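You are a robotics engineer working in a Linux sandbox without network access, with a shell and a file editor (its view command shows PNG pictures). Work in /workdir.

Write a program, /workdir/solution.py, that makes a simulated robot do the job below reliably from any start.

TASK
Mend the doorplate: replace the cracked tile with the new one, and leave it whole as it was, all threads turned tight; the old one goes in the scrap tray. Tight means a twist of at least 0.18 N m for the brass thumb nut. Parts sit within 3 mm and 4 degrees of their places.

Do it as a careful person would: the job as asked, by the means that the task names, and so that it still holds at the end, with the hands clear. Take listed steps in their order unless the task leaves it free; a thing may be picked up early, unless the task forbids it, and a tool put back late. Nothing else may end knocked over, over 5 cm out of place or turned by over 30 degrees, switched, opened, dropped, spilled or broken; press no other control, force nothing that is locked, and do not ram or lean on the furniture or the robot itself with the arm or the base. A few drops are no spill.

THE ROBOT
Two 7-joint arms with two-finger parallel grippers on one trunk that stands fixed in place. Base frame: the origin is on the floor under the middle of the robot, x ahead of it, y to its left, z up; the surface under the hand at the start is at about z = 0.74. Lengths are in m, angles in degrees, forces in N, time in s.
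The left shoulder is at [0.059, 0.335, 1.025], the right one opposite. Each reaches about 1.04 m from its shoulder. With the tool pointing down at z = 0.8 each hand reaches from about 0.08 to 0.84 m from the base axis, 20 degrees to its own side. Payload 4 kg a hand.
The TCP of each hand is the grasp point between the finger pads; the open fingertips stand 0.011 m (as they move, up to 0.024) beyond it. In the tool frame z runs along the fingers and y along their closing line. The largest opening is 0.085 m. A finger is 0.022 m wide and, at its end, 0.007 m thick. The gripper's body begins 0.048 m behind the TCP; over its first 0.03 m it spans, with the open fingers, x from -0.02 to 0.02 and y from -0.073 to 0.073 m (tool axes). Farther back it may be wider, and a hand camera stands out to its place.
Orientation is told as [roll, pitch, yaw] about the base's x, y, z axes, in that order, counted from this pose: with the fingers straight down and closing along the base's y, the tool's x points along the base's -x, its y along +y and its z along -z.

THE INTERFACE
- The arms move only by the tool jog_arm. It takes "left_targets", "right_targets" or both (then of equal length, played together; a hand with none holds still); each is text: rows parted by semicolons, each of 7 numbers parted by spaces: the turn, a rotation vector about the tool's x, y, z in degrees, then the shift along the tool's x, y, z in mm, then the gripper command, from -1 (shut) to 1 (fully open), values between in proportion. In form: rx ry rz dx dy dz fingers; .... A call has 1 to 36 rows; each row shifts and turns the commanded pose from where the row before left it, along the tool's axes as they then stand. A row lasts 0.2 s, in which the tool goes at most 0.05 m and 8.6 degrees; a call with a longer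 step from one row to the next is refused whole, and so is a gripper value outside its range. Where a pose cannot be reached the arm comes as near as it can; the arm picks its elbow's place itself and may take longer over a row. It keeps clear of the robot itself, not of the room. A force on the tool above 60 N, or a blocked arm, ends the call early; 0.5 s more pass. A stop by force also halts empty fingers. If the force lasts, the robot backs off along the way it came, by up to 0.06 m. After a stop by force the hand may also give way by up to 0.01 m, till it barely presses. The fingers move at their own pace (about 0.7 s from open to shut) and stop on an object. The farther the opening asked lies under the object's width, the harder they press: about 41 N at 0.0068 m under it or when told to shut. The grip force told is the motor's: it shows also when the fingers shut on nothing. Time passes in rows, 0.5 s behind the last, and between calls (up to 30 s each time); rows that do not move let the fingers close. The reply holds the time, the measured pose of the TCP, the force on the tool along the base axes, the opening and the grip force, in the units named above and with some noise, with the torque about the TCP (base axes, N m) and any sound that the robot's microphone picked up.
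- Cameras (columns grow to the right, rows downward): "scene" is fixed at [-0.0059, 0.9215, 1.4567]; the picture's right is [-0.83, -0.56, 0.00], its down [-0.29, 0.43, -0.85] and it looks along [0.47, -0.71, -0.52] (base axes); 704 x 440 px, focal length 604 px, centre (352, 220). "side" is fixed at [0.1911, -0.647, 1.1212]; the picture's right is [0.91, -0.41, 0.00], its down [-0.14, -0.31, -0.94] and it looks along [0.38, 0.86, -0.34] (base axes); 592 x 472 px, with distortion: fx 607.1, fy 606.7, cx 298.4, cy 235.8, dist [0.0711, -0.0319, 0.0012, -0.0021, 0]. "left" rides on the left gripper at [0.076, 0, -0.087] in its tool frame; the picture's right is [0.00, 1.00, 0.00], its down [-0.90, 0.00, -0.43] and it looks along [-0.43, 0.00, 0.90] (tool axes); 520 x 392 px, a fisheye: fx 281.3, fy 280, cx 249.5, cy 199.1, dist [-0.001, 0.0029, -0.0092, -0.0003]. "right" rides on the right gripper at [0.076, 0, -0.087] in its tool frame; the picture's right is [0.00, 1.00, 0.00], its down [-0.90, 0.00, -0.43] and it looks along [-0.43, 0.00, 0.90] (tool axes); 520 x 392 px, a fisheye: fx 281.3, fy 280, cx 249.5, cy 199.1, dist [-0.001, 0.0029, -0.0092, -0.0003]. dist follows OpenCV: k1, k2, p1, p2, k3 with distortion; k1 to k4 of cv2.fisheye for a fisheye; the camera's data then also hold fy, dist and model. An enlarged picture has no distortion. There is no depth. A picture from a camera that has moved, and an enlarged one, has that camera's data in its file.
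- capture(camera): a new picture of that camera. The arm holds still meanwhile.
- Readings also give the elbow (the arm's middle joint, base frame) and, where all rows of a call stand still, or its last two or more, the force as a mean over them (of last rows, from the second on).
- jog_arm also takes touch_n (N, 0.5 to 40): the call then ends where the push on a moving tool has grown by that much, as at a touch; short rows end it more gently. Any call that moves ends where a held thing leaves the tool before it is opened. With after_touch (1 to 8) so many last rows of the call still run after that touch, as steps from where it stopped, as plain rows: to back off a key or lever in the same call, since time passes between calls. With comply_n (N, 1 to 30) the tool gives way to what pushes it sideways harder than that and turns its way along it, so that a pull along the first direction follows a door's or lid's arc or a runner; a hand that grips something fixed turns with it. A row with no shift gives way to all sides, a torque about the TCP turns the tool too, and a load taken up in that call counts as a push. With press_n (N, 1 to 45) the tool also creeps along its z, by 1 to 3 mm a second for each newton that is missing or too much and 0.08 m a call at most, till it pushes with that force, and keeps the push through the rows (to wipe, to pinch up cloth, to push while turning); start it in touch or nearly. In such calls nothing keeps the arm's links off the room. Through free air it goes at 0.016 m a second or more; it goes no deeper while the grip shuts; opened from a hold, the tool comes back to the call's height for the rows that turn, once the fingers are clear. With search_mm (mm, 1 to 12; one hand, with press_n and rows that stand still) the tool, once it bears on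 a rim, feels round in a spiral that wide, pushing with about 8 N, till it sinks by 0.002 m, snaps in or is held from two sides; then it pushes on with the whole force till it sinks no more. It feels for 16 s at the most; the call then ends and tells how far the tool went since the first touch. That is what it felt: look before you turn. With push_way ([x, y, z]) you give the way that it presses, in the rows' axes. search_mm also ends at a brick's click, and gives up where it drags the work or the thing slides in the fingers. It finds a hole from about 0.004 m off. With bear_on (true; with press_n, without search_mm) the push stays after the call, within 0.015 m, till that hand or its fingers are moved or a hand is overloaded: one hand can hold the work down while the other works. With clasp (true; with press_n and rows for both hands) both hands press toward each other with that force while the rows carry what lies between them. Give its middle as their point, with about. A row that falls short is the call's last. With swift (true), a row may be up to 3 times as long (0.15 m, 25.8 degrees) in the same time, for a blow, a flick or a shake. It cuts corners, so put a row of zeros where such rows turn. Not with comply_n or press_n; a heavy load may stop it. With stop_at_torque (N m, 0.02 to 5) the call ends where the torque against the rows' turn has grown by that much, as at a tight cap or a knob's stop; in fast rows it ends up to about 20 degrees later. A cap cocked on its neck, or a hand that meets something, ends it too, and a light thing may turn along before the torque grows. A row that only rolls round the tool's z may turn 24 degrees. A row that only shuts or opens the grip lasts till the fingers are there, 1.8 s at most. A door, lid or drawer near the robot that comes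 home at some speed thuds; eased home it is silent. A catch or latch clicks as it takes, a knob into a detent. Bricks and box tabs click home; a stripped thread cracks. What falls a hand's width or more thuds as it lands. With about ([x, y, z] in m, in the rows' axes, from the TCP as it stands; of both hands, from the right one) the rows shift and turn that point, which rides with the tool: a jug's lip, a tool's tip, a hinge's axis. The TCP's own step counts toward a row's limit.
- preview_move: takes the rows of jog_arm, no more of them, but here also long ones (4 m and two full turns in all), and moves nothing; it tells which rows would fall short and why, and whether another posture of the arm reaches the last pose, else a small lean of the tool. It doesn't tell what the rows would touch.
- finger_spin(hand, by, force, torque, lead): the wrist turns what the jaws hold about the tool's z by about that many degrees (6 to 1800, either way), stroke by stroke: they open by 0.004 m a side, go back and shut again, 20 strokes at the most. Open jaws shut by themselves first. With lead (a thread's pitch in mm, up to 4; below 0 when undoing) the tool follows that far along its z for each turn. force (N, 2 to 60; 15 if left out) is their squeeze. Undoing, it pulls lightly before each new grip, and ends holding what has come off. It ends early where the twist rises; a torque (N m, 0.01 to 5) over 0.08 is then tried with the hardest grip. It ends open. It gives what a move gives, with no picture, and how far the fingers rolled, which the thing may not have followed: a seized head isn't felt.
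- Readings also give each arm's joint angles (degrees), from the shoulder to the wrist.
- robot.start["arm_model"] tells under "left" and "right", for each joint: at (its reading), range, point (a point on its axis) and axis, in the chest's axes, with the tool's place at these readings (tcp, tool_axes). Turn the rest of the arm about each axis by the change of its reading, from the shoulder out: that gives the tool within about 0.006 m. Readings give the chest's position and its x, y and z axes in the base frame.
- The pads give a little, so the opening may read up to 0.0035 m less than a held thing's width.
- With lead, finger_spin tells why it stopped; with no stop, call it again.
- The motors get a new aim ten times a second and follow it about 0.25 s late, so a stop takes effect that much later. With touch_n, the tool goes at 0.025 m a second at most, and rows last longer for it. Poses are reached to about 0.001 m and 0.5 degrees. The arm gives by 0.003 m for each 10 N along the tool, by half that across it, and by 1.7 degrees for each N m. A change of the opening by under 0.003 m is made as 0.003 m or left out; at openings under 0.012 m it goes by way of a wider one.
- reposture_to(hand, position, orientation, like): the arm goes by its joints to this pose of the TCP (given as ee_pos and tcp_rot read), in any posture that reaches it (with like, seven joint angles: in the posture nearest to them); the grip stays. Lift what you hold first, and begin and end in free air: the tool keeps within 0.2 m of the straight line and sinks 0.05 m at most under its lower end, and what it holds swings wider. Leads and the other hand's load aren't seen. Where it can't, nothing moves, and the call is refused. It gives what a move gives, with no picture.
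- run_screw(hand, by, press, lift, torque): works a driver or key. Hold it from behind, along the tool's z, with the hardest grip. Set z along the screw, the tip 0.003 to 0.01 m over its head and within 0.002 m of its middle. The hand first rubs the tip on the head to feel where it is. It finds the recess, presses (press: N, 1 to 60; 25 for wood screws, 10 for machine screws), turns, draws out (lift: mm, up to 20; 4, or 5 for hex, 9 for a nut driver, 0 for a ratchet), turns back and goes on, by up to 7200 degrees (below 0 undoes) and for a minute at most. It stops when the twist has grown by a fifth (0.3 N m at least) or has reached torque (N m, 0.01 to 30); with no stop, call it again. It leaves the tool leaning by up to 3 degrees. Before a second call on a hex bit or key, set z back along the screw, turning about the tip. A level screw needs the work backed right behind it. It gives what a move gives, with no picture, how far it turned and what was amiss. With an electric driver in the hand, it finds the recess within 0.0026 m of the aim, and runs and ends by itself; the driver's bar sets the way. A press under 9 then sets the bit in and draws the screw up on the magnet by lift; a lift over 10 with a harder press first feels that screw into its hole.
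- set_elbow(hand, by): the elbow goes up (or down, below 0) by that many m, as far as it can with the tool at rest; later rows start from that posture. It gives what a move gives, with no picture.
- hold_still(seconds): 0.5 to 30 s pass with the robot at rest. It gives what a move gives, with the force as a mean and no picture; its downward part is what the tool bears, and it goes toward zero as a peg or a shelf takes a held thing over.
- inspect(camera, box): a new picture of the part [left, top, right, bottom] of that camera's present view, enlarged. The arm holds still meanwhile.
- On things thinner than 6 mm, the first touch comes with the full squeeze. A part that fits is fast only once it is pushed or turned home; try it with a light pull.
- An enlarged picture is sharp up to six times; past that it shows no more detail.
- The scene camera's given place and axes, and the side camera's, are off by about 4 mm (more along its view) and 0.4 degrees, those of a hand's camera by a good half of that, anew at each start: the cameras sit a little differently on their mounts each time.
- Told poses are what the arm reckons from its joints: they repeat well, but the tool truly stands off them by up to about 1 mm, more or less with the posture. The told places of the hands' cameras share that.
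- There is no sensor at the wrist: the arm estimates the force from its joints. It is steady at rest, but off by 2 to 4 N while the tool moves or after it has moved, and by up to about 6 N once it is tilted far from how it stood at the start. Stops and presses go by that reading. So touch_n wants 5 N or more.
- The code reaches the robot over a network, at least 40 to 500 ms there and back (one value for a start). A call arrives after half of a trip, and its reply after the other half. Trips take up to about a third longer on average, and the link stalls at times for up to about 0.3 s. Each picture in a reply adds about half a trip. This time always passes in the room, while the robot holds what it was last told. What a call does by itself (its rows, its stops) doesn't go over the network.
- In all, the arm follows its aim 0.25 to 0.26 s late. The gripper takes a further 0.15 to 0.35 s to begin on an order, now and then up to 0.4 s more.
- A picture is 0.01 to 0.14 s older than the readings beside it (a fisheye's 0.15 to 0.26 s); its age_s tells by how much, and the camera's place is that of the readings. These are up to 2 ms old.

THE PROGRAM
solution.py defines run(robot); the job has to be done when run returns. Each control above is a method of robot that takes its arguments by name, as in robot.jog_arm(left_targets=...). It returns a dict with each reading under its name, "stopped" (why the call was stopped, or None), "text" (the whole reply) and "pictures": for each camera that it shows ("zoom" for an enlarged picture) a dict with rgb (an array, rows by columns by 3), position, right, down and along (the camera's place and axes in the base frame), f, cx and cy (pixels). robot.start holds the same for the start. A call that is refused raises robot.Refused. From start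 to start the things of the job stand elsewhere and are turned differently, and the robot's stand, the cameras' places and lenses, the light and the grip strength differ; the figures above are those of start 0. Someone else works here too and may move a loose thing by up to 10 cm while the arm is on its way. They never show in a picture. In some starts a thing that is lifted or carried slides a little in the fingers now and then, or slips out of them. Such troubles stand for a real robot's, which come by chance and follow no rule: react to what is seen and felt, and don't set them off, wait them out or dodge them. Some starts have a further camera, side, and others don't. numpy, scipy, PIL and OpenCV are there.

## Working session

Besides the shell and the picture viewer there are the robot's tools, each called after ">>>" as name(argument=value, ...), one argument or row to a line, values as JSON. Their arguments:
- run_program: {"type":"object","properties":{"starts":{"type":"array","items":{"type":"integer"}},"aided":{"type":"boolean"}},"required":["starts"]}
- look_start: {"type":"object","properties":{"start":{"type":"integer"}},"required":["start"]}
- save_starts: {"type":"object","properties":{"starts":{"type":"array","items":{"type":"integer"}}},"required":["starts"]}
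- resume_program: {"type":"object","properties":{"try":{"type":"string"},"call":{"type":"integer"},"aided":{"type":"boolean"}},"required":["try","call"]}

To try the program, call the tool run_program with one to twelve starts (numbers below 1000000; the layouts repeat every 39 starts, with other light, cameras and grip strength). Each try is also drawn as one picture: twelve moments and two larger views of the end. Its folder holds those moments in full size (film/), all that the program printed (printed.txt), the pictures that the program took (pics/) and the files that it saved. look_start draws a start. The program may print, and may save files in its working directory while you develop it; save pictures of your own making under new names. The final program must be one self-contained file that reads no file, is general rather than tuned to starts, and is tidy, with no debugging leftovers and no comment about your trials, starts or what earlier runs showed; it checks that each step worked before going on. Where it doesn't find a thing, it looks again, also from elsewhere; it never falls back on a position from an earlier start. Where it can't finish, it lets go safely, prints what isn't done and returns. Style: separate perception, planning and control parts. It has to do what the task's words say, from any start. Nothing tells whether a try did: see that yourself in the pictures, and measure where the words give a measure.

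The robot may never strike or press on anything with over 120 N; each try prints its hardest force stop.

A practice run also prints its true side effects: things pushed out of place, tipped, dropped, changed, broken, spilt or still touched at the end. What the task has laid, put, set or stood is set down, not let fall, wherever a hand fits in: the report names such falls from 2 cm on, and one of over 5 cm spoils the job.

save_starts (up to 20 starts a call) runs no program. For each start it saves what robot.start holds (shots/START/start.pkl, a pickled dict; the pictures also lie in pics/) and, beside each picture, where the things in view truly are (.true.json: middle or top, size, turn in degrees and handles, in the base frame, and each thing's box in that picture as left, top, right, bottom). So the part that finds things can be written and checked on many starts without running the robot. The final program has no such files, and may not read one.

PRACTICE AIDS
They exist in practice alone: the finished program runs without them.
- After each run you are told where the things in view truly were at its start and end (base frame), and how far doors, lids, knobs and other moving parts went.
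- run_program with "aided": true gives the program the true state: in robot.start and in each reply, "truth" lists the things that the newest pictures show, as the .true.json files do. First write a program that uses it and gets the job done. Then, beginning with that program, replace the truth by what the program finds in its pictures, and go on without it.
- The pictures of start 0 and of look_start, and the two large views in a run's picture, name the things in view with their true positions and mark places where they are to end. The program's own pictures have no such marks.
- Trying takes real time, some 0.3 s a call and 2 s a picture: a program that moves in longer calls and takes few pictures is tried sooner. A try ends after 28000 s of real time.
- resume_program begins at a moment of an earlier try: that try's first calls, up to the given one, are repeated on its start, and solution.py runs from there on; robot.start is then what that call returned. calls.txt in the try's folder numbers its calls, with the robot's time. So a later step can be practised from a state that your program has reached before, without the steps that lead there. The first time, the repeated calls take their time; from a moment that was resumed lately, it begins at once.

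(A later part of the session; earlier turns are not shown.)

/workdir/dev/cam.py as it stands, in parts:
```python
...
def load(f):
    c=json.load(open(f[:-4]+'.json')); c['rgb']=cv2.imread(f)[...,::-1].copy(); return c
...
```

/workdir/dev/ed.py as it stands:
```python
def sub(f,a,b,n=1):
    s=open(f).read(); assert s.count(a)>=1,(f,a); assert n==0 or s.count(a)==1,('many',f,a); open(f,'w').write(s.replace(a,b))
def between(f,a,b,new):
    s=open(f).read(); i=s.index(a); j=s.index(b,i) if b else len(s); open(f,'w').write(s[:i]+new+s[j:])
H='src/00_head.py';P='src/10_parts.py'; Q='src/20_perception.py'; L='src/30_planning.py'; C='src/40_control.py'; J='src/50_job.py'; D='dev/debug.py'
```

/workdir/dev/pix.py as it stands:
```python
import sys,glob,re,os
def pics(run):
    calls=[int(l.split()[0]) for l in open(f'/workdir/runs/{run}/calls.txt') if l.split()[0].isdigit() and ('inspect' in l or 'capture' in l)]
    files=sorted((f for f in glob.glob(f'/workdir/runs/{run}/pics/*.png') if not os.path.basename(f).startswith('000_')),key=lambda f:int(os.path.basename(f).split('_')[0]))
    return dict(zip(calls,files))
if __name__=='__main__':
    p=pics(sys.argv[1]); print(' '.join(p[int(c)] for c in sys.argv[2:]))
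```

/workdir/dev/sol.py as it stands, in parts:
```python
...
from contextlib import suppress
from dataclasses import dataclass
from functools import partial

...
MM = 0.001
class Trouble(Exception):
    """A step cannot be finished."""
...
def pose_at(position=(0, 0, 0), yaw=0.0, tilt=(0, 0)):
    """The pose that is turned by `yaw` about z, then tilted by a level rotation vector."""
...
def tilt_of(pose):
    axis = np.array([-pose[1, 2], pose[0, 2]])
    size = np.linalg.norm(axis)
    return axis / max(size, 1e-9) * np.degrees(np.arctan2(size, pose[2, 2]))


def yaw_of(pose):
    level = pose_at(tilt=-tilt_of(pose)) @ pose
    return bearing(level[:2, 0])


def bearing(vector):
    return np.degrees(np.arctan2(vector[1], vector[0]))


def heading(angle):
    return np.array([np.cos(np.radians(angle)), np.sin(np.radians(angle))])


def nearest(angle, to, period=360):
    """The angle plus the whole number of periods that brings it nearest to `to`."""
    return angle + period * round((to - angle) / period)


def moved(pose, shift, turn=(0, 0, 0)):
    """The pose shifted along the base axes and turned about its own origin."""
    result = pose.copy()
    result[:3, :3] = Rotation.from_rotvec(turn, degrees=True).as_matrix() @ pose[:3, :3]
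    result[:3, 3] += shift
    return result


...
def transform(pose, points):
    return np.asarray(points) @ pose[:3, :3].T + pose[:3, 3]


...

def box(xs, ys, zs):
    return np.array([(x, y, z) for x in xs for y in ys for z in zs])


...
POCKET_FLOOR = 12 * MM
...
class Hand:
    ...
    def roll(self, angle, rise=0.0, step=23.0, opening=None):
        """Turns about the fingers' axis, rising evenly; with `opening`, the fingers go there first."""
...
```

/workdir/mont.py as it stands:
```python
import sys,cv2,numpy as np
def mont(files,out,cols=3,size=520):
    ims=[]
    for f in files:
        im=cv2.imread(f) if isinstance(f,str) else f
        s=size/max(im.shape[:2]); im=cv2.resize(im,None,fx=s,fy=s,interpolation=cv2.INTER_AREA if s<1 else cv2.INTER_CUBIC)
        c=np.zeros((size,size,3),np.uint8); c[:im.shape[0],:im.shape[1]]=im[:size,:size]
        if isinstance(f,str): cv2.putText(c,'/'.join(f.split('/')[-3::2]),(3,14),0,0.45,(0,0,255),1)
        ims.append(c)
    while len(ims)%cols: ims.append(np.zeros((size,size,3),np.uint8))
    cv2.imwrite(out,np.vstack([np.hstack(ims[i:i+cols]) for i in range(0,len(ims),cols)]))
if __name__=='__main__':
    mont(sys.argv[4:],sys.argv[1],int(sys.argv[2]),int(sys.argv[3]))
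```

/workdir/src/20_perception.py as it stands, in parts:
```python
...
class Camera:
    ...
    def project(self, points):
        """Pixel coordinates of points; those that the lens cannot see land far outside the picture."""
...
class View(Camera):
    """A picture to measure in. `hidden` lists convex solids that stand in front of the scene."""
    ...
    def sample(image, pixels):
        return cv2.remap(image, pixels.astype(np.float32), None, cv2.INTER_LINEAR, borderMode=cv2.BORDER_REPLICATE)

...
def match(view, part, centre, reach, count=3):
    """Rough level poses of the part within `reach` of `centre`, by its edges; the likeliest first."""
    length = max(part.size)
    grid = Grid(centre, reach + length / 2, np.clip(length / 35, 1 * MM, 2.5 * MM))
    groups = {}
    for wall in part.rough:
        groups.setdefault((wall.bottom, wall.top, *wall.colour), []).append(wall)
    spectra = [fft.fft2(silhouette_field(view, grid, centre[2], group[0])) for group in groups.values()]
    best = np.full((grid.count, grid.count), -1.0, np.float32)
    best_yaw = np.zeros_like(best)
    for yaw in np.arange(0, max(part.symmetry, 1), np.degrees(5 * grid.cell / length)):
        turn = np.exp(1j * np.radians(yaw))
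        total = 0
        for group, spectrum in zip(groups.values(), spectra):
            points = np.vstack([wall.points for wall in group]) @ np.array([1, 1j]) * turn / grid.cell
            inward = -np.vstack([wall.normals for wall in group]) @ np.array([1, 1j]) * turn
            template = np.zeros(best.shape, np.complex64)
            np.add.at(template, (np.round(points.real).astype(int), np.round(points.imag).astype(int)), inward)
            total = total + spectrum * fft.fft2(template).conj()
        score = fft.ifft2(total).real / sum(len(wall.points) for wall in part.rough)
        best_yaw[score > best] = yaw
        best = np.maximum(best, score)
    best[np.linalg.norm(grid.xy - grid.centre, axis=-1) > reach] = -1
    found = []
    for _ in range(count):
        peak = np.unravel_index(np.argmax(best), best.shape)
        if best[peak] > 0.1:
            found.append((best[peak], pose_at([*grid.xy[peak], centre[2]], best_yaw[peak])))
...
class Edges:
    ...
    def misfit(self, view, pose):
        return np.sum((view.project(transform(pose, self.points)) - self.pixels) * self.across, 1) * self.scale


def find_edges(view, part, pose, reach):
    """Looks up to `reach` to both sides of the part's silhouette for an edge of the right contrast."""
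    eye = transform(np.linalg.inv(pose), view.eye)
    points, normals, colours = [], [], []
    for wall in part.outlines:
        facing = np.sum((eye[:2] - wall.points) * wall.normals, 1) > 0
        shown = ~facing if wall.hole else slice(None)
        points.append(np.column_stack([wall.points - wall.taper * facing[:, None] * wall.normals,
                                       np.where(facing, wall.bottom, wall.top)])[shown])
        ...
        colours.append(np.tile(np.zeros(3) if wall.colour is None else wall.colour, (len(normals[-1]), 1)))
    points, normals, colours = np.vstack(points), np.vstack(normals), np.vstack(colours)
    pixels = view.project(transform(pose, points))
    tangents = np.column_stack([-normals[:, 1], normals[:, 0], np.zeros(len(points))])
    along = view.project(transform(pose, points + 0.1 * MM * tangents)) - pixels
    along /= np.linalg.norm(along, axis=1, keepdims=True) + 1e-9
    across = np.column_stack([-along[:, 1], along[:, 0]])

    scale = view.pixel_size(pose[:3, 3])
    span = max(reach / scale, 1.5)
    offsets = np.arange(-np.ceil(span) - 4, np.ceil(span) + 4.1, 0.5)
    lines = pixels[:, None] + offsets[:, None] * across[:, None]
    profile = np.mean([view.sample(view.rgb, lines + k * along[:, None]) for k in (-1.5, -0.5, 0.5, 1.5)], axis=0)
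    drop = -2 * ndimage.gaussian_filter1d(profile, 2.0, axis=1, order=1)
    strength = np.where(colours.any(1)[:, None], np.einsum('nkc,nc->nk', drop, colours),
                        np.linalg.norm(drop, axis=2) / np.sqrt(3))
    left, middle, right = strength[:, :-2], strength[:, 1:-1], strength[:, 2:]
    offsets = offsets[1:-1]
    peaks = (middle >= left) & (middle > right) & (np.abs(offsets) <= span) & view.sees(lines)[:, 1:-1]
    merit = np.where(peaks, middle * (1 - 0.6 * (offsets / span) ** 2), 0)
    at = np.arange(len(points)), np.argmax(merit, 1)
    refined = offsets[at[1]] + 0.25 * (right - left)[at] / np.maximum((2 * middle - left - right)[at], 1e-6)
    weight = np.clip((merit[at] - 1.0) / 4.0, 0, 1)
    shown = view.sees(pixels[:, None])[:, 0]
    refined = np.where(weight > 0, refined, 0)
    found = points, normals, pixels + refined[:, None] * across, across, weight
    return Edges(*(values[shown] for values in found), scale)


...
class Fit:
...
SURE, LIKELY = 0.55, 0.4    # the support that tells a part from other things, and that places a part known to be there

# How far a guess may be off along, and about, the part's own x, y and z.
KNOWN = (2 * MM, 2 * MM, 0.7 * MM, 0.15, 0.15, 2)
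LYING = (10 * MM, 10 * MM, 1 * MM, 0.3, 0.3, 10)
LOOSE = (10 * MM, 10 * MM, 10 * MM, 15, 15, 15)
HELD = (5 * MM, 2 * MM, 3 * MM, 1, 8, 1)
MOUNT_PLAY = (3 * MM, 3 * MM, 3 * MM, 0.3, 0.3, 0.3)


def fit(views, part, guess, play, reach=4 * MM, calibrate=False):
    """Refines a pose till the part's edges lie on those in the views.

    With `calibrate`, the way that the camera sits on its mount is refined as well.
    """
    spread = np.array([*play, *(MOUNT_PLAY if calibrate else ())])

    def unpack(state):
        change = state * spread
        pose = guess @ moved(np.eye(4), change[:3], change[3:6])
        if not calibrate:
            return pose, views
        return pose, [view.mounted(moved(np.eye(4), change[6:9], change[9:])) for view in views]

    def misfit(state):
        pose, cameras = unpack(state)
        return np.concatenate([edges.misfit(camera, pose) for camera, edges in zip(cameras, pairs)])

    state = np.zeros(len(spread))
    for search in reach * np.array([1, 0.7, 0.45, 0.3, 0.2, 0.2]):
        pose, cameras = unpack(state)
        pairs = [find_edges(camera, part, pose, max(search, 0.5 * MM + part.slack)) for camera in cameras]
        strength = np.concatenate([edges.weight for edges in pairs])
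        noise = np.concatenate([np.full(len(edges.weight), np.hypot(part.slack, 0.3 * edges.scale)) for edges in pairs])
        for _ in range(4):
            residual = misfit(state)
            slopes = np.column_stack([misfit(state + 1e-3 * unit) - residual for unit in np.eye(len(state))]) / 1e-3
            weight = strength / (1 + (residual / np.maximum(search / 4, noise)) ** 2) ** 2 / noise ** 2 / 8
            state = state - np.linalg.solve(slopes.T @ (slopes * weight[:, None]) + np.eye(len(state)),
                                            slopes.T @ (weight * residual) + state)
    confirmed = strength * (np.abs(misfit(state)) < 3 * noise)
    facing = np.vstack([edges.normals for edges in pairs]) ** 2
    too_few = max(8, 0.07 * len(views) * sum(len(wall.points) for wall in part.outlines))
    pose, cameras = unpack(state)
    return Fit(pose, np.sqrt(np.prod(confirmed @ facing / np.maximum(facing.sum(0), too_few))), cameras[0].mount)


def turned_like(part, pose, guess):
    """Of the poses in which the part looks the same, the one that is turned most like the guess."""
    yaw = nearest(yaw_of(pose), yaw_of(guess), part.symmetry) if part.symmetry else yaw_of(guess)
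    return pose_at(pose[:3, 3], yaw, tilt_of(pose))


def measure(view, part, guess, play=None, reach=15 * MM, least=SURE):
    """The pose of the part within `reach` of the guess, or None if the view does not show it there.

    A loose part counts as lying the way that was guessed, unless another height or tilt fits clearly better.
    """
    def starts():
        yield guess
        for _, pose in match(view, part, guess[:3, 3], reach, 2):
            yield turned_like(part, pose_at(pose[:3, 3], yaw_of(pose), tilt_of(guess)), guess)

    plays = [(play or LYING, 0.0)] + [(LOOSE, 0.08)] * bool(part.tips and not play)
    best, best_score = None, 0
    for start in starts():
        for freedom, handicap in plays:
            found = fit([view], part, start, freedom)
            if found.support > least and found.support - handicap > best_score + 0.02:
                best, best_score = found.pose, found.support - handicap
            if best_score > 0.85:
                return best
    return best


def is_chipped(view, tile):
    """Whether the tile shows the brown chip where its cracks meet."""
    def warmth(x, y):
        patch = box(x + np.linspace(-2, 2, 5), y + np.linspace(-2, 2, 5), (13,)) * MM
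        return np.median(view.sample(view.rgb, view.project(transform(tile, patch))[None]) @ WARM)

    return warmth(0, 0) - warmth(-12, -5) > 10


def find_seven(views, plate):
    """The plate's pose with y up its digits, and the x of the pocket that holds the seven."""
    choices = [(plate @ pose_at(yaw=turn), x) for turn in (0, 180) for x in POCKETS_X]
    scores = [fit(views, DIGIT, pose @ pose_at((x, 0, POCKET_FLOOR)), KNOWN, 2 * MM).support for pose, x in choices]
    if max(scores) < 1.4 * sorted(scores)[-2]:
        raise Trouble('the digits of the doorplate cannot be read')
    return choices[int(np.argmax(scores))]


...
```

View /workdir/runs/017_start64/film.png

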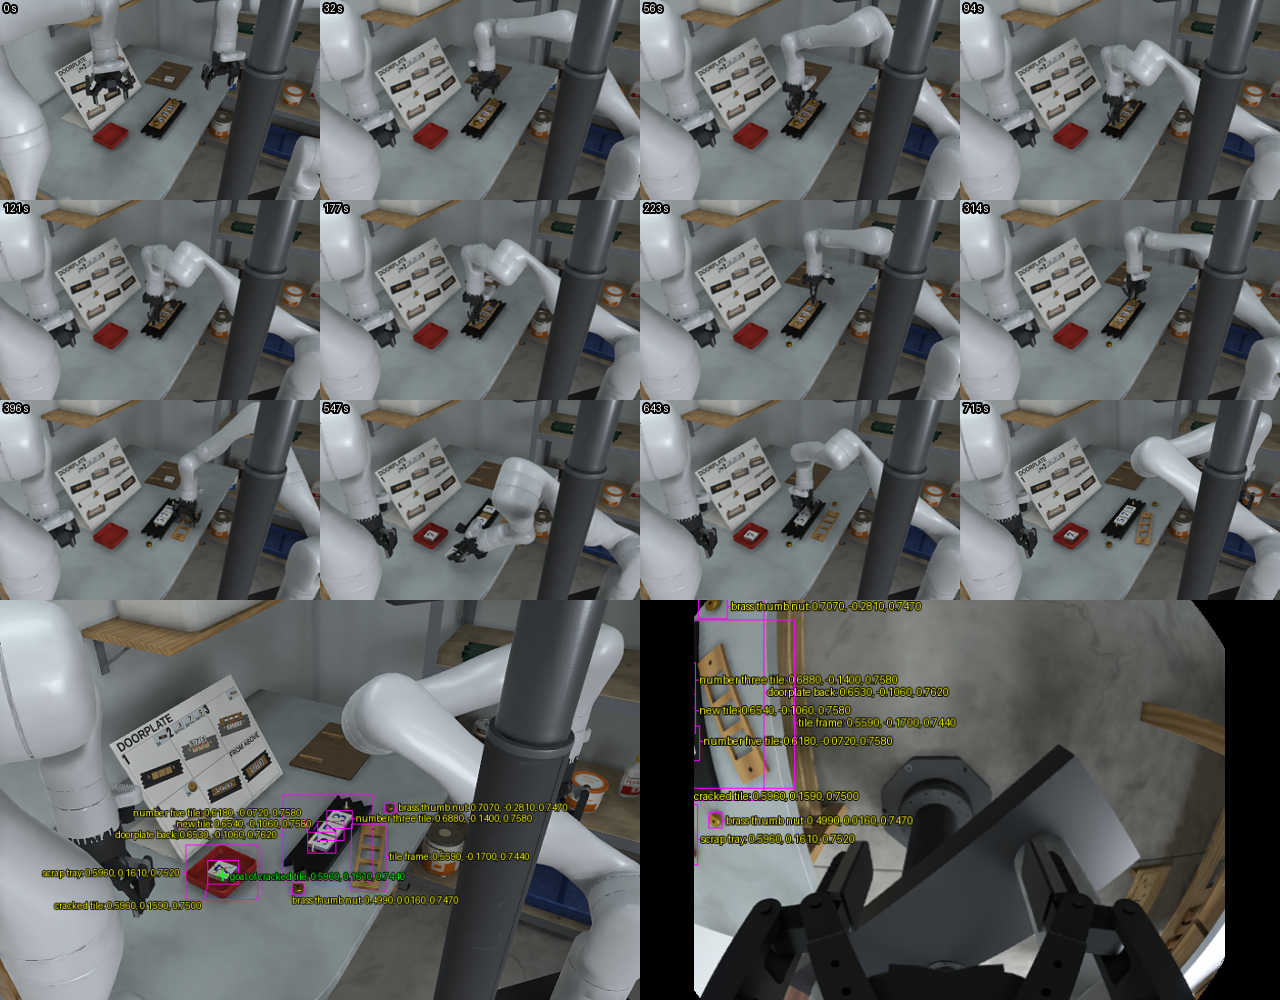

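```bash
cd /workdir && python3 - <<'E'
import pickle, numpy as np
np.set_printoptions(precision=3,suppress=True)
s=pickle.load(open('/workdir/shots/0/start.pkl','rb'))
m=s['arm_model']['right']
for k in ('at','range','point','axis'): print(k,np.array(m[k]).tolist())
E
cp solution.py /tmp/sol_017.py
cat > solution.py <<'E'
def run(robot):
    s = robot.start
    for k in ('right_ee_pos','right_tcp_rot','right_joint angles','right_elbow'): print(k, s.get(k))
    r = robot.hold_still(seconds=0.5)
    print(r['text'][:900])
    print(robot.preview_move(right_targets='0 0 15 0 0 0 1')['text'])
    print(robot.preview_move(right_targets='0 0 -15 0 0 0 1')['text'])
E
```

```text
at [-16.01, 29.31, -51.71, 79.91, 22.83, 81.54, 144.64]
range [[-175.0, 175.0], [-126.0, 126.0], [-175.0, 175.0], [2.0, 145.0], [-175.0, 175.0], [-117.0, 117.0], [-175.0, 175.0]]
point [[0.06, -0.33, -0.1284], [0.0585, -0.3352, 0.0], [0.1557, -0.3697, 0.1835], [0.2516, -0.3931, 0.3694], [0.4167, -0.2688, 0.3414], [0.5021, -0.208, 0.326], [0.5021, -0.2077, 0.1585]]
axis [[0.0, 0.0, 1.0], [0.2758, 0.9612, 0.0], [-0.4705, 0.135, -0.872], [-0.487, 0.7844, 0.3842], [-0.8069, -0.5724, 0.1457], [-0.5785, 0.8157, 0.0003], [-0.001, -0.0011, 1.0]]
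```

>>> resume_program(
  try="017_start64",
  call=302,
)

```text
start 64: the program ran to its end; ended at 675 s after 3 calls; force stops 0; side effects: none; picture: runs/018_start64/film.png
truly, at the start (base frame, m): doorplate back middle [0.653, -0.106, 0.762], turned -45.0 degrees; new tile middle [0.963, -0.231, 0.754], turned 143.0 degrees; number five tile middle [0.619, -0.072, 0.758], turned -45.0 degrees; number three tile middle [0.688, -0.141, 0.758], turned -45.0 degrees; tile frame middle [0.653, -0.106, 0.769], turned -45.0 degrees; brass thumb nut middle [0.589, -0.042, 0.78], turned -45.0 degrees; brass thumb nut middle [0.718, -0.171, 0.78], turned -45.0 degrees; cracked tile middle [0.653, -0.106, 0.758], turned -45.0 degrees; scrap tray top [0.596, 0.161, 0.744], turned -49.0 degrees; scrap tray middle [0.596, 0.161, 0.752], turned -49.0 degrees
truly, at the end (base frame, m): doorplate back middle [0.653, -0.106, 0.762], turned -44.0 degrees; new tile middle [0.654, -0.106, 0.758], turned -44.0 degrees; number five tile middle [0.618, -0.072, 0.758], turned -44.0 degrees; number three tile middle [0.688, -0.14, 0.758], turned -44.0 degrees; tile frame middle [0.574, -0.181, 0.744], turned -44.0 degrees; brass thumb nut middle [0.499, 0.016, 0.747], turned -135.0 degrees; brass thumb nut middle [0.707, -0.281, 0.747], turned -134.0 degrees; cracked tile middle [0.596, 0.159, 0.75], turned -43.0 degrees; scrap tray top [0.596, 0.161, 0.744], turned -49.0 degrees; scrap tray middle [0.596, 0.161, 0.752], turned -49.0 degrees; doorplate leaflet middle [0.872, 0.154, 0.873], turned -46.0 degrees
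right_ee_pos [0.5737, -0.1804, 0.7606]
right_tcp_rot [0.4, -0.2, 151.1]
right_joint angles [53.6, 87.6, 97.4, 88.4, 92.5, -97.6, -173.7]
right_elbow [0.32, 0.0009, 1.0358]
time_s: 673.8
left_ee_pos: [0.3092, 0.3361, 0.995]
left_tcp_rot: [0.0, -0.1, 155.1]
left_ft_force: [0.9, 0.6, -1.9]
left_mean force: [0.96, 0.6, -1.8]
left_ft_torque: [-0.13, 0.28, 0.23]
left_grip_width: 0.064
left_gripper_force: 0.0
left_joint angles: [-41.2, -4.3, -36.2, 119.9, -2.8, 63.7, 31.3]
left_elbow: [0.0291, 0.3121, 1.4442]
right_ee_pos: [0.5739, -0.1803, 0.761]
right_tcp_rot: [0.3, -0.1, 151.1]
right_ft_force: [-0.4, 0.1, 1.5]
right_mean force: [-0.29, 0.11, 1.57]
right_ft_torque: [-0.23, -0.24, 0.28]
right_grip_width: 0.074
right_gripper_force: 0.0
right_joint angles: [53.6, 87.6, 97.4, 88.4, 92.6, -97.5, -173.7]
right_elbow: [0.32, 0.0009, 1.0358]
chest position: [0.0001, 0.0001, 1.025]
chest axes: [[1.0, 0.0, 0.0], [0.0, 1.0, 0.0], [0.0, 0.0, 1.0]]
right hand would fall short: row 1 (row 1: joint 7 at its end (1 is at the shoulder); short by 0.0 m and 14.0 degrees; another posture of the arm reaches the last pose)
every row is in reach
```

```bash
cd /workdir && cp /tmp/sol_017.py solution.py; python3 mont.py pics/m1.png 4 380 $(python3 dev/pix.py 016_start17 320 329 336 338); for s in 44 49 58; do grep -B1 -A12 "left the tool" runs/017_start$s/log.txt | cut -c1-130 | grep "stopped\|fit.* 0\.[5-9]\|fit.* 1\.0\|feel\|FAILED" | head -9; echo; done
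```

```text
 427.8 c231    stopped: stopped in row 6 (right hand): the held thing left the tool; the commanded pose is now the measured one
 434.0 c238       fit tile frame 0.09 [ 585.3 -131.4  739.8] y-111.0 t[-0.  0.] d[-3.   0.7  0. ]
 434.0 c238       fit tile frame 0.98 [ 603.2 -137.3  750.3] y-111.4 t[ 7.7 20.5] d[ 2.4  2.3 10.5]
 437.9 c243       fit tile frame 0.87 [ 602.9 -137.4  749.7] y-111.3 t[ 7.5 20.5] d[-0.3 -0.1 -0.6]
 442.5 c245   feel right short 0.7 xy[ 0.2 -0.6] F[-0.4 -2.8  3.6] w73.9 
 448.2 c250       fit tile frame 0.87 [ 587.9 -131.1  792.9] y-111.4 t[ 0.1 -0.7] d[ 0.2  0.4 -1. ]
 448.2 c250       fit doorplate 0.75 [ 546.7 -114.9  739.8] y-111.5 t[-0. -0.] d[ 0.5  0.2 -0. ]
 453.7 c253   feel right short 5.9 xy[0.  0.3] F[-1.5 -0.4  2.8] w58.0 touch
 457.8 c258       fit doorplate 0.96 [ 546.6 -115.   739.6] y-111.4 t[-0.3  0. ] d[-0.2 -0.  -0.2]

 483.4 c261    stopped: stopped in row 4 (right hand): the held thing left the tool; the commanded pose is now the measured one
 490.2 c268       fit thumb nut 0.13 [447.2 -83.5 736.9] y-94.8 t[ 9.1 -0.6] d[ 0.7  2.7 -3.3]
 490.2 c268       fit thumb nut 0.19 [440.7 -96.7 745.5] y-93.5 t[-7.5 -4.4] d[1.1 0.5 5.4]
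 490.2 c268       fit thumb nut 0.11 [461.2 -88.7 740.1] y-95.3 t[-0. -0.] d[ 0.7 -1.5  0. ]
 490.2 c268       fit thumb nut 0.09 [462.4 -86.7 745.8] y-95.1 t[-7.2 -8.5] d[1.8 0.5 5.6]
 490.2 c268     MEASURE FAILED thumb nut
 495.4 c273       fit thumb nut 0.65 [439.  -84.8 773.3] y2.2 t[ 0. -0.] d[0.4 0.4 0.2]
 495.4 c273       fit thumb nut 0.68 [437.  -83.9 777.2] y-1.2 t[1.2 2.8] d[-1.5  1.3  4. ]

 535.1 c243    stopped: stopped in row 9 (right hand): the held thing left the tool; the commanded pose is now the measured one
 542.8 c250       fit tile frame 0.97 [ 518.3 -160.7  740.2] y-68.5 t[-0.2 -0.2] d[2.3 1.9 0.2]
 548.1 c252   feel right short -0.8 xy[ 0.5 -0.2] F[0.6 1.2 0.7] w74.8 
 555.8 c257       fit tile frame 0.77 [ 631.6 -121.2  794.1] y-68.9 t[ 0.6 -0.1] d[-0.8 -0.4  0.3]
 555.8 c257       fit tile frame 0.76 [ 631.6 -121.2  794. ] y-68.9 t[ 0.6 -0.1] d[-0.7 -2.9  0.3]
 555.8 c257       fit doorplate 0.91 [ 674.  -104.8  740.4] y-68.9 t[ 0. -0.] d[ 0.  -0.2  0.4]
 562.8 c260   feel right short 5.8 xy[0.3 0.1] F[-1.3  0.5 -0.7] w58.0 touch
 568.0 c265       fit doorplate 0.75 [ 674.1 -104.8  740.3] y-68.9 t[0.1 0. ] d[0.2 0.1 0.3]
 568.0 c265       fit doorplate 0.75 [ 674.1 -104.8  740.3] y-68.9 t[0.1 0. ] d[0.2 0.1 0.3]
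```

View /workdir/pics/m1.png

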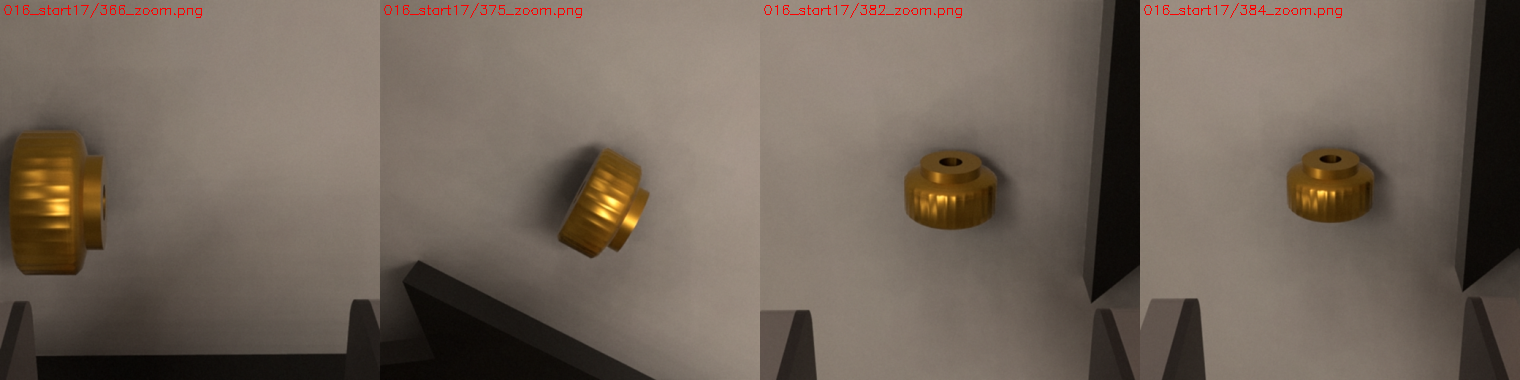

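```bash
cd /workdir && cp -r src src_017 && cat > src/10_parts.py <<'E'
# ======================================================================================
# Shapes. A part's origin is under its middle, with x along the plate and y up the digits.
# A hand's origin is its TCP, with z up the fingers, y across them and the camera towards -x.
# ======================================================================================

BRIGHT = np.array([1, 1, 1]) / 3        # weights of red, green and blue by which a part
WARM = np.array([1, 0, -1]) / 1.5       # stands out from what lies around it
RED = np.array([1, -1, 0]) / 1.5
EITHER = np.zeros(3)                    # for edges that may be of any contrast

TABLE_Z = 0.74
BACK_TOP = 16 * MM                      # heights over the plate's underside
STUD_TOP = 44 * MM
POCKETS_X = (-49 * MM, 0, 49 * MM)
STUDS_X = (-91 * MM, 91 * MM)
BAR_WIDTH = 11 * MM                     # of the frame, between two of its windows
THREAD_PITCH = 1 * MM
THREAD_TURNS = 6
NUT_FLATS = 45                          # the pads lie well on the knurl at every such turn
TRAY_FLOOR = 4 * MM


@dataclass(eq=False)
class Outline:
    """The upright wall of a polygon: points along it, and normals that point out of the material."""
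    points: np.ndarray
    normals: np.ndarray
    bottom: float
    top: float
    colour: np.ndarray
    taper: float            # how far its foot stands back from its top
    hole: bool              # a hole's foot lies in shadow, so only its rim is measured
    sides: bool             # whether its upright edges are measured too


@dataclass(eq=False)
class Part:
    name: str
    size: tuple             # length, width, height
    symmetry: int           # the turn that leaves its look unchanged; 0 for a round part
    outlines: list          # the outlines by which it is measured
    rough: list = None      # those by which it is found, where they differ
    tumbled: list = None    # those by which it is measured on its side or its back
    seat: float = 0.0       # how high over the plate's underside it belongs
    tips: float = 0.0       # how high over its underside the fingertips hold it; 0 if it is never lifted
    slack: float = 0.1 * MM  # how exactly the outlines follow it

    @property
    def middle(self):
        return np.array([0, 0, self.size[2] / 2])

    def seat_at(self, x):
        return pose_at((x, 0, self.seat))

    def hull(self, pose, margin=0.0):
        x, y, z = np.array(self.size) / 2 + margin
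        return transform(pose, box((-x, x), (-y, y), (-z, z)) + self.middle)

    def extent(self, direction):
        """Its size along one of its own directions."""
        x, y, z = np.abs(direction) * self.size
        return (x + y if self.symmetry else np.hypot(x, y)) + z

    def lowest(self, pose):
        return transform(pose, self.middle)[2] - self.extent(pose[2, :3]) / 2

    def tipped(self, pose, tilt):
        """The pose turned about the part's middle by a level rotation vector."""
        return moved(pose @ pose_at(self.middle), 0, (*tilt, 0)) @ pose_at(-self.middle)

    def rest(self, pose):
        """Its pose when it lies on the origin with the same side up as in the given pose."""
        over = nearest(0, np.degrees(np.arccos(np.clip(pose[2, 2], -1, 1))), 90)
        spin = bearing(pose[2, :2]) * (over == 90)
        turn = pose_at(tilt=(0, -over)) @ pose_at(yaw=-nearest(0, spin, 90) if self.symmetry else -spin)
        return pose_at((0, 0, self.extent(turn[2, :3]) / 2)) @ turn @ pose_at(-self.middle)

    def footing(self, pose):
        """The frame under the part's middle on whatever it lies on."""
        return pose @ np.linalg.inv(self.rest(pose))


def outline(corners_mm, bottom_mm, top_mm, colour, step_mm=2.0, taper_mm=0.0, hole=False, sides=False):
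    """Samples a polygon whose corners run anticlockwise."""
    corners = np.array(corners_mm, float)
    points, normals = [], []
    for start, end in zip(corners, np.roll(corners, -1, axis=0)):
        length = np.linalg.norm(end - start)
        count = max(1, round(length / step_mm))
        for share in (np.arange(count) + 0.5) / count:
            points.append(start + share * (end - start))
            normals.append(np.array([end[1] - start[1], start[0] - end[0]]) / length)
    return Outline(np.array(points) * MM, np.array(normals) * (-1 if hole else 1),
                   bottom_mm * MM, top_mm * MM, colour, taper_mm * MM, hole, sides)


def rectangle(length, width, x=0.0):
    return [(x + length / 2 * a, width / 2 * b) for a, b in ((1, -1), (1, 1), (-1, 1), (-1, -1))]


def circle(diameter, x=0.0, count=48):
    return [(x, 0) + diameter / 2 / np.cos(np.pi / count) * heading(360 * k / count) for k in range(count)]


def frame_edges(seat_mm):
    walls = (seat_mm + 0.4, seat_mm + 8, WARM, 3)
    windows = [outline(rectangle(38, 42, x / MM), *walls, hole=True) for x in POCKETS_X]
    return [outline(rectangle(214, 58), *walls), *windows]


ZIGZAG = [(144.9, -48), (128.9, -32), (149.9, -16), (131.3, 0), (149.6, 16), (130.8, 32), (147.2, 48)]
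SEVEN = [(-8.2, -16.6), (-2.4, -16.6), (10.5, 14.6), (10.5, 16.5), (-10.65, 16.5), (-10.65, 7.15),
         (-8.6, 7.15), (-7.5, 11.05), (5.5, 11.05)]

BACK_EDGE = outline(ZIGZAG + [(-x, -y) for x, y in ZIGZAG], 0, 16, -BRIGHT, 3)
SPACER_EDGES = [outline(circle(18, x / MM), 25, 25, WARM) for x in STUDS_X]
DIGIT_EDGE = outline(SEVEN, 13, 13, -WARM, 1)
NUT_FACE = [outline(circle(24.1), 15, 15, EITHER), outline(circle(6.4, count=24), 15, 15, EITHER)]
NUT_BODY = [outline(circle(25), 5, 14.6, WARM, sides=True), outline(circle(16, count=32), 0, 3, EITHER, sides=True),
            NUT_FACE[1], outline(circle(6.4, count=24), 0, 0, EITHER)]

PLATE = Part('doorplate', (0.3, 0.096, BACK_TOP), 180, [BACK_EDGE, *frame_edges(25)])
BARE_PLATE = replace(PLATE, outlines=[BACK_EDGE, *SPACER_EDGES])
STUD = Part('stud', (0.008, 0.008, STUD_TOP), 0, [outline(circle(4, count=24), 44, 44, EITHER)])
FRAME = Part('tile frame', (0.214, 0.058, 0.008), 180, frame_edges(0), seat=25 * MM, tips=1.5 * MM)
NEW_TILE = Part('new tile', (0.044, 0.05, 0.013), 360, [DIGIT_EDGE, outline(rectangle(44, 50), 1, 12, BRIGHT)],
                tumbled=[outline(rectangle(44, 50), 0.5, 12.5, BRIGHT, sides=True)], seat=12 * MM, tips=6 * MM)
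OLD_TILE = replace(NEW_TILE, name='cracked tile')
DIGIT = replace(NEW_TILE, name='digit', outlines=[DIGIT_EDGE])
NUT = Part('thumb nut', (0.025, 0.025, 0.015), 0, NUT_FACE, [outline(circle(25.5), 5, 14, WARM)], NUT_BODY,
           seat=33 * MM, tips=6 * MM)
TRAY = Part('scrap tray', (0.12, 0.11, 0.024), 180, [outline(rectangle(120, 110), 1, 24, RED, 4, taper_mm=2.5)],
            slack=0.8 * MM)

FINGER_WIDTH = 22 * MM
FULL_OPENING = 85 * MM


def finger_reach(opening):
    """How far the fingertips stand beyond the TCP; they swing on links as they shut."""
    return np.sqrt(0.0575 ** 2 - (0.037 - (FULL_OPENING - opening) / 2) ** 2) - 0.033


def gripper_solids(pose, opening):
    """Convex solids that cover the gripper as its own camera sees it."""
    solids = [box((-0.024, 0.024), (-0.075, 0.075), (0.046, 0.08))]
    for side in (-1, 1):
        inner, tip = side * (opening / 2 - 0.0005), -finger_reach(opening) - 0.001
        solids.append(box((-0.012, 0.012), (inner, inner + side * 0.016), (tip, tip + 0.04)))
        solids.append(np.vstack([box((-0.015, 0.015), (inner, inner + side * 0.03), (tip + 0.04,)),
                                 box((-0.021, 0.021), (side * 0.012, side * 0.08), (0.05,))]))
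    return [transform(pose, solid) for solid in solids]


@cache
def gripper_points(opening):
    """The corners of the fingers, the body, the camera and the wrist: what could run into something."""
    fingers = [box((-0.011, 0, 0.011), np.outer((-1, 1), (opening / 2, opening / 2 + thickness)).ravel(),
                   (up - finger_reach(opening),)) for up, thickness in ((0, 0.007), (0.02, 0.012))]
    return np.vstack([*fingers, box((-0.02, 0.02), (-0.073, -0.035, 0, 0.035, 0.073), (0.048,)),
                      box((-0.1, -0.06), (-0.025, 0, 0.025), (0.07, 0.11)),
                      box((-0.045, 0.045), (-0.045, 0, 0.045), (0.11, 0.17, 0.23))])


E
python3 - <<'E'
import sys; sys.path.insert(0,'dev')
from ed import *
sub(H,"from dataclasses import dataclass\nfrom functools import partial","from dataclasses import dataclass, replace\nfrom functools import cache, partial")
sub(H,'''def box(xs''','''def angle_between(a, b):
    return np.degrees(Rotation.from_matrix(a[:3, :3].T @ b[:3, :3]).magnitude())


def differs(a, b, distance=8 * MM, angle=8):
    return np.linalg.norm(a[:3, 3] - b[:3, 3]) > distance or angle_between(a, b) > angle


def leans(pose):
    return pose[2, 2] < np.cos(np.radians(20))


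def box(xs''')
sub(Q,"    groups = {}\n    for wall in part.rough:","    walls, groups = part.rough or part.outlines, {}\n    for wall in walls:")
sub(Q,"for wall in part.rough)","for wall in walls)")
between(Q,"def find_edges(","    scale = view.pixel_size",'''def silhouette(wall, eye):
    """Yields the stretches of a wall that outline it for this eye: points, ways along and ways out of the material."""
    if wall.top == wall.bottom and (eye[2] > wall.top) != (wall.top > 0):
        return
    up = np.array([0, 0, 1])
    points, normals = (np.pad(values, ((0, 0), (0, 1))) for values in (wall.points, wall.normals))
    tangents = np.cross(up, normals)
    facing = np.sum((eye - points) * normals, 1) > 0
    rim = facing != (eye[2] > wall.top)
    yield points[rim] + wall.top * up, tangents[rim], normals[rim] + up
    if not wall.hole:
        foot = facing != (eye[2] < wall.bottom)
        yield points[foot] - wall.taper * normals[foot] + wall.bottom * up, tangents[foot], normals[foot] - up
    if wall.sides and abs(eye[2]) < 1.5 * np.linalg.norm(eye[:2]):
        heights = np.arange(wall.bottom + 1 * MM, wall.top - 0.5 * MM, 1 * MM)[:, None]
        for k in np.flatnonzero(facing != np.roll(facing, 1)):
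            ways = np.tile([up, (normals[k] + normals[k - 1]) / 2], (len(heights), 1, 1))
            yield (points[k] + points[k - 1]) / 2 + heights * up, ways[:, 0], ways[:, 1]


def find_edges(view, walls, pose, reach):
    """Looks up to `reach` to both sides of the walls' silhouette for an edge of the right contrast."""
    eye = transform(np.linalg.inv(pose), view.eye)
    stretches = [(*stretch, np.tile(wall.colour, (len(stretch[0]), 1)))
                 for wall in walls for stretch in silhouette(wall, eye)]
    if not stretches:
        raise Trouble('a camera looks at a part from behind')
    points, tangents, normals, colours = map(np.vstack, zip(*stretches))
    pixels, along, outward = (view.project(transform(pose, points + 0.1 * MM * way)) for way in (0, tangents, normals))
    along = (along - pixels) / (np.linalg.norm(along - pixels, axis=1, keepdims=True) + 1e-9)
    across = np.column_stack([-along[:, 1], along[:, 0]])
    across *= np.sign(np.sum(across * (outward - pixels), 1, keepdims=True))

''')
sub(Q,"    found = points, normals, pixels + refined","    found = points, normals[:, :2], pixels + refined")
sub(Q,"# How far a guess may be off along, and about, the part's own x, y and z.","# How far a guess may be off along, and about, its level x and y and the vertical.")
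sub(Q,"HELD = (5 * MM, 2 * MM, 3 * MM, 1, 8, 1)\n","HELD = (5 * MM, 2 * MM, 3 * MM, 1, 8, 1)\nSEATED = (10 * MM, 10 * MM, 3 * MM, 3, 3, 5)\n")
sub(Q,"""    spread = np.array([*play, *(MOUNT_PLAY if calibrate else ())])
""","""    spread = np.array([*play, *(MOUNT_PLAY if calibrate else ())])
    walls = part.tumbled if part.tumbled and guess[2, 2] < 0.6 else part.outlines
    level = pose_at(transform(guess, part.middle), yaw_of(guess))
    local = np.linalg.inv(level) @ guess
""")
sub(Q,"pose = guess @ moved(np.eye(4), change[:3], change[3:6])","pose = level @ moved(np.eye(4), change[:3], change[3:6]) @ local")
sub(Q,"find_edges(camera, part, pose,","find_edges(camera, walls, pose,")
sub(Q,"sum(len(wall.points) for wall in part.outlines))","sum(len(wall.points) for wall in walls))")
between(Q,"def turned_like(","def find_seven",'''def turned_like(part, pose, guess):
    """Of the poses in which the part looks the same, the one that is turned most like the guess."""
    turn = yaw_of(np.linalg.inv(pose) @ guess)
    return pose @ pose_at(yaw=nearest(0, turn, part.symmetry) if part.symmetry else turn)


def laid(view, part, pose, tilt, z):
    """The pose tipped, and slid along the line of sight till the part's lowest point is at height z."""
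    pose = part.tipped(pose, tilt)
    sight = view.eye - transform(pose, part.middle)
    return moved(pose, sight * (z - part.lowest(pose)) / sight[2])


def tumbles(view, part, pose):
    """The other ways in which a part may have come to lie where it seems to lie upright."""
    ways = [(35, axis) for axis in range(0, 360, 90)]
    if part.tumbled:
        ways += [(90, axis) for axis in range(0, 360, 90 if part.symmetry else 30)] + [(180, 0)]
    return [laid(view, part, pose, angle * heading(yaw_of(pose) + axis), pose[2, 3]) for angle, axis in ways]


def has_right_face(view, part, pose):
    """Tells the tiles apart by the brown chip where the cracks meet, and their blank backs from their faces."""
    def warmth(x, y, z, size):
        steps = np.linspace(-size, size, 15)
        pixels = view.project(transform(pose, box(x + steps, y + steps, (z,)) * MM))
        return view.sample(view.rgb, pixels[None]) @ WARM

    if part not in (NEW_TILE, OLD_TILE) or abs(pose[2, 2]) < 0.6:
        return True
    if pose[2, 2] < 0:
        return np.ptp(np.percentile(warmth(0, 0, 0, 17), (3, 60))) < 10
    return (np.median(warmth(0, 0, 13, 2)) - np.median(warmth(-12, -5, 13, 2)) > 10) == (part is OLD_TILE)


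def measure(view, part, guess, play=None, reach=15 * MM, least=SURE):
    """The pose of the part within `reach` of the guess, or None if the view does not show it there.

    With no `play` given, a part that can be lifted may have fallen over or come to lie on something. It counts
    as lying level at the guessed height unless another pose fits clearly better.
    """
    def attempt(start, freedom):
        found = fit([view], part, start, freedom)
        return found if has_right_face(view, part, found.pose) else replace(found, support=0)

    best = attempt(guess, play or LYING)
    if best.support < 0.85:
        footing = part.footing(guess)
        starts = [pose for _, pose in match(view, part, footing[:3, 3], reach, 2)]
        if part.tips and not play:
            starts += [guess, *tumbles(view, part, (*starts, footing)[0])]
            other = max((attempt(start, LOOSE) for start in starts), key=lambda found: found.support)
            level = attempt(laid(view, part, other.pose, -tilt_of(part.footing(other.pose)), footing[2, 3]), LYING)
            others = [level if level.support > other.support - 0.08 else other]
        else:
            others = [attempt(turned_like(part, start, guess), play or LYING) for start in starts]
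        best = max((best, *others), key=lambda found: found.support + 0.05 * (found is best))
    return turned_like(part, best.pose, guess) if best.support > least else None


''')
sub(Q,"pose @ pose_at((x, 0, POCKET_FLOOR)), KNOWN","pose @ DIGIT.seat_at(x), KNOWN")
E
cat > dev/t11.py <<'E'
# replays measure() on recorded pictures: run call part x y z yaw
import sys,re,time; sys.path.insert(0,'/workdir/dev')
import sol; from sol import *; from cam import load; from pix import pics
np.set_printoptions(precision=1,suppress=True)
def d(p,part): 
    if p is None: return 'None'
    f=part.footing(p); return 'mid %s low %.1f up%s foot y%.0f t%s'%(transform(p,part.middle)*1000,part.lowest(p)*1000,p[:3,2]*10,yaw_of(f),tilt_of(f))
def mount_of(run):
    m=[l for l in open(f'/workdir/runs/{run}/log.txt') if ' mount ' in l][1].split(' mount ')[1]
    v=[float(x) for x in re.findall(r'-?\d+\.?\d*',m)]; return pose_at(np.array(v[:3])*MM,v[3],v[4:6])
def draw(v,part,pose,size=380):
    walls=part.tumbled if part.tumbled and pose[2,2]<0.6 else part.outlines
    e=find_edges(v,walls,pose,0.6*MM); m=np.abs(e.misfit(v,pose)); px=v.project(transform(pose,e.points))
    k=size/max(v.rgb.shape[:2]); im=cv2.resize(v.rgb[...,::-1].astype('u1'),None,fx=k,fy=k,interpolation=cv2.INTER_CUBIC)
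    noise=np.hypot(part.slack,0.3*e.scale)
    for p,w,dd in zip(px,e.weight,m):
        c=(0,0,255) if w==0 else (255,0,255) if dd>3*noise else (0,255,255) if w<0.7 else (0,255,0)
        cv2.circle(im,(int((p[0]+.5)*k),int((p[1]+.5)*k)),1,c,-1)
    out=np.zeros((size,size,3),'u1'); out[:im.shape[0],:im.shape[1]]=im; return out
LOG=[]
_fit=sol.fit
def lfit(views,part,guess,*a,**k):
    o=_fit(views,part,guess,*a,**k); LOG.append(o); return o
sol.fit=lfit
def case(file,mount,part,p,y,show=3):
    v=View(load(file),mount); LOG.clear(); t=time.time(); g=pose_at(np.array(p)*MM,y)
    r=measure(v,part,g); print(file[-28:],'%.1fs'%(time.time()-t),d(r,part))
    for o in sorted(LOG,key=lambda o:-o.support)[:show]: print('      %.2f'%o.support,d(o.pose,part))
    return draw(v,part,r if r is not None else max(LOG,key=lambda o:o.support).pose)
if __name__=='__main__':
    run='016_start17'; M=mount_of(run); P=pics(run)
    ims=[case(P[c],M,NUT,p,0,5) for c,p in ((320,(405,29,739.5)),(329,(401,23,739.5)),(336,(401,23,739.5)),(338,(401,23,755.5)))]
    cv2.imwrite('/workdir/pics/m1.png',np.hstack(ims))
E
cat src/00_head.py src/10_parts.py src/20_perception.py > dev/sol.py; python3 -m pyflakes dev/sol.py; python3 dev/t11.py
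```

```text
16_start17/pics/366_zoom.png 0.5s mid [400.4  23.3 752.5] low 740.0 up[-7.  -7.1 -0. ] foot y45 t[ 0. -0.]
      0.64 mid [400.4  23.3 752.5] low 740.0 up[-7.  -7.1 -0. ] foot y45 t[ 0. -0.]
      0.50 mid [399.   22.8 753.9] low 740.3 up[-7.5 -6.4  1.7] foot y40 t[-6.3  7.4]
      0.48 mid [395.4  20.7 757.9] low 743.3 up[3.3 7.5 5.8] foot y-114 t[ 32.4 -14.2]
      0.40 mid [398.2  21.9 753.8] low 740.5 up[6.1 7.8 1.3] foot y-128 t[ 5.7 -4.5]
      0.37 mid [399.3  19.7 749.4] low 736.4 up[ 0.1 -5.3  8.5] foot y2 t[32.2  0.4]
16_start17/pics/375_zoom.png 0.4s None
      0.50 mid [397.9  20.6 753.5] low 740.9 up[ 6.9  7.3 -0.1] foot y-133 t[-0.5  0.4]
      0.49 mid [398.2  20.5 752.2] low 739.6 up[ 6.9  7.2 -0. ] foot y-134 t[-0.1  0.1]
      0.47 mid [399.2  19.1 744.3] low 730.4 up[3.6 5.5 7.5] foot y-2 t[-34.6  22.6]
      0.46 mid [398.   21.3 755.6] low 742.4 up[6.2 7.8 1. ] foot y-128 t[ 4.7 -3.7]
      0.37 mid [397.1  21.2 753.2] low 740.2 up[ 7.2 -6.9 -0.8] foot y136 t[3.1 3.2]
16_start17/pics/382_zoom.png 0.4s mid [401.4  22.4 752.4] low 739.9 up[-7.  -7.1 -0. ] foot y45 t[ 0.1 -0.1]
      0.68 mid [401.4  22.4 752.4] low 739.9 up[-7.  -7.1 -0. ] foot y45 t[ 0.1 -0.1]
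      0.66 mid [401.3  22.2 751.8] low 739.1 up[-7.  -7.1 -0.3] foot y46 t[ 1. -1.]
      0.65 mid [401.3  22.1 751.5] low 738.8 up[-7.  -7.2 -0.2] foot y46 t[ 1. -1.]
      0.49 mid [402.3  24.5 752.3] low 744.3 up[ 0.1 -0.4 10. ] foot y-3 t[2.2 0.5]
      0.45 mid [401.7  23.3 751.6] low 739.5 up[-3.1 -2.8  9.1] foot y5 t[ 16.6 -18.6]
16_start17/pics/384_zoom.png 0.4s None
      0.49 mid [403.8  25.2 767.2] low 753.9 up[6.9 7.1 1.1] foot y-134 t[ 4.4 -4.3]
      0.47 mid [402.8  24.1 763.7] low 750.4 up[7.  7.1 1.2] foot y-134 t[ 4.9 -4.8]
      0.31 mid [401.5  22.9 760. ] low 750.0 up[ 0.3 -2.1 -9.8] foot y-174 t[-12.2  -1.7]
      0.31 mid [403.2  23.1 758.6] low 748.1 up[-2.5  0.5  9.7] foot y1 t[ -2.8 -14.8]
      0.25 mid [404.2  26.  768. ] low 755.5 up[6.4 7.7 0. ] foot y-130 t[ 0. -0.]
python3.13: No module named pyflakes
```

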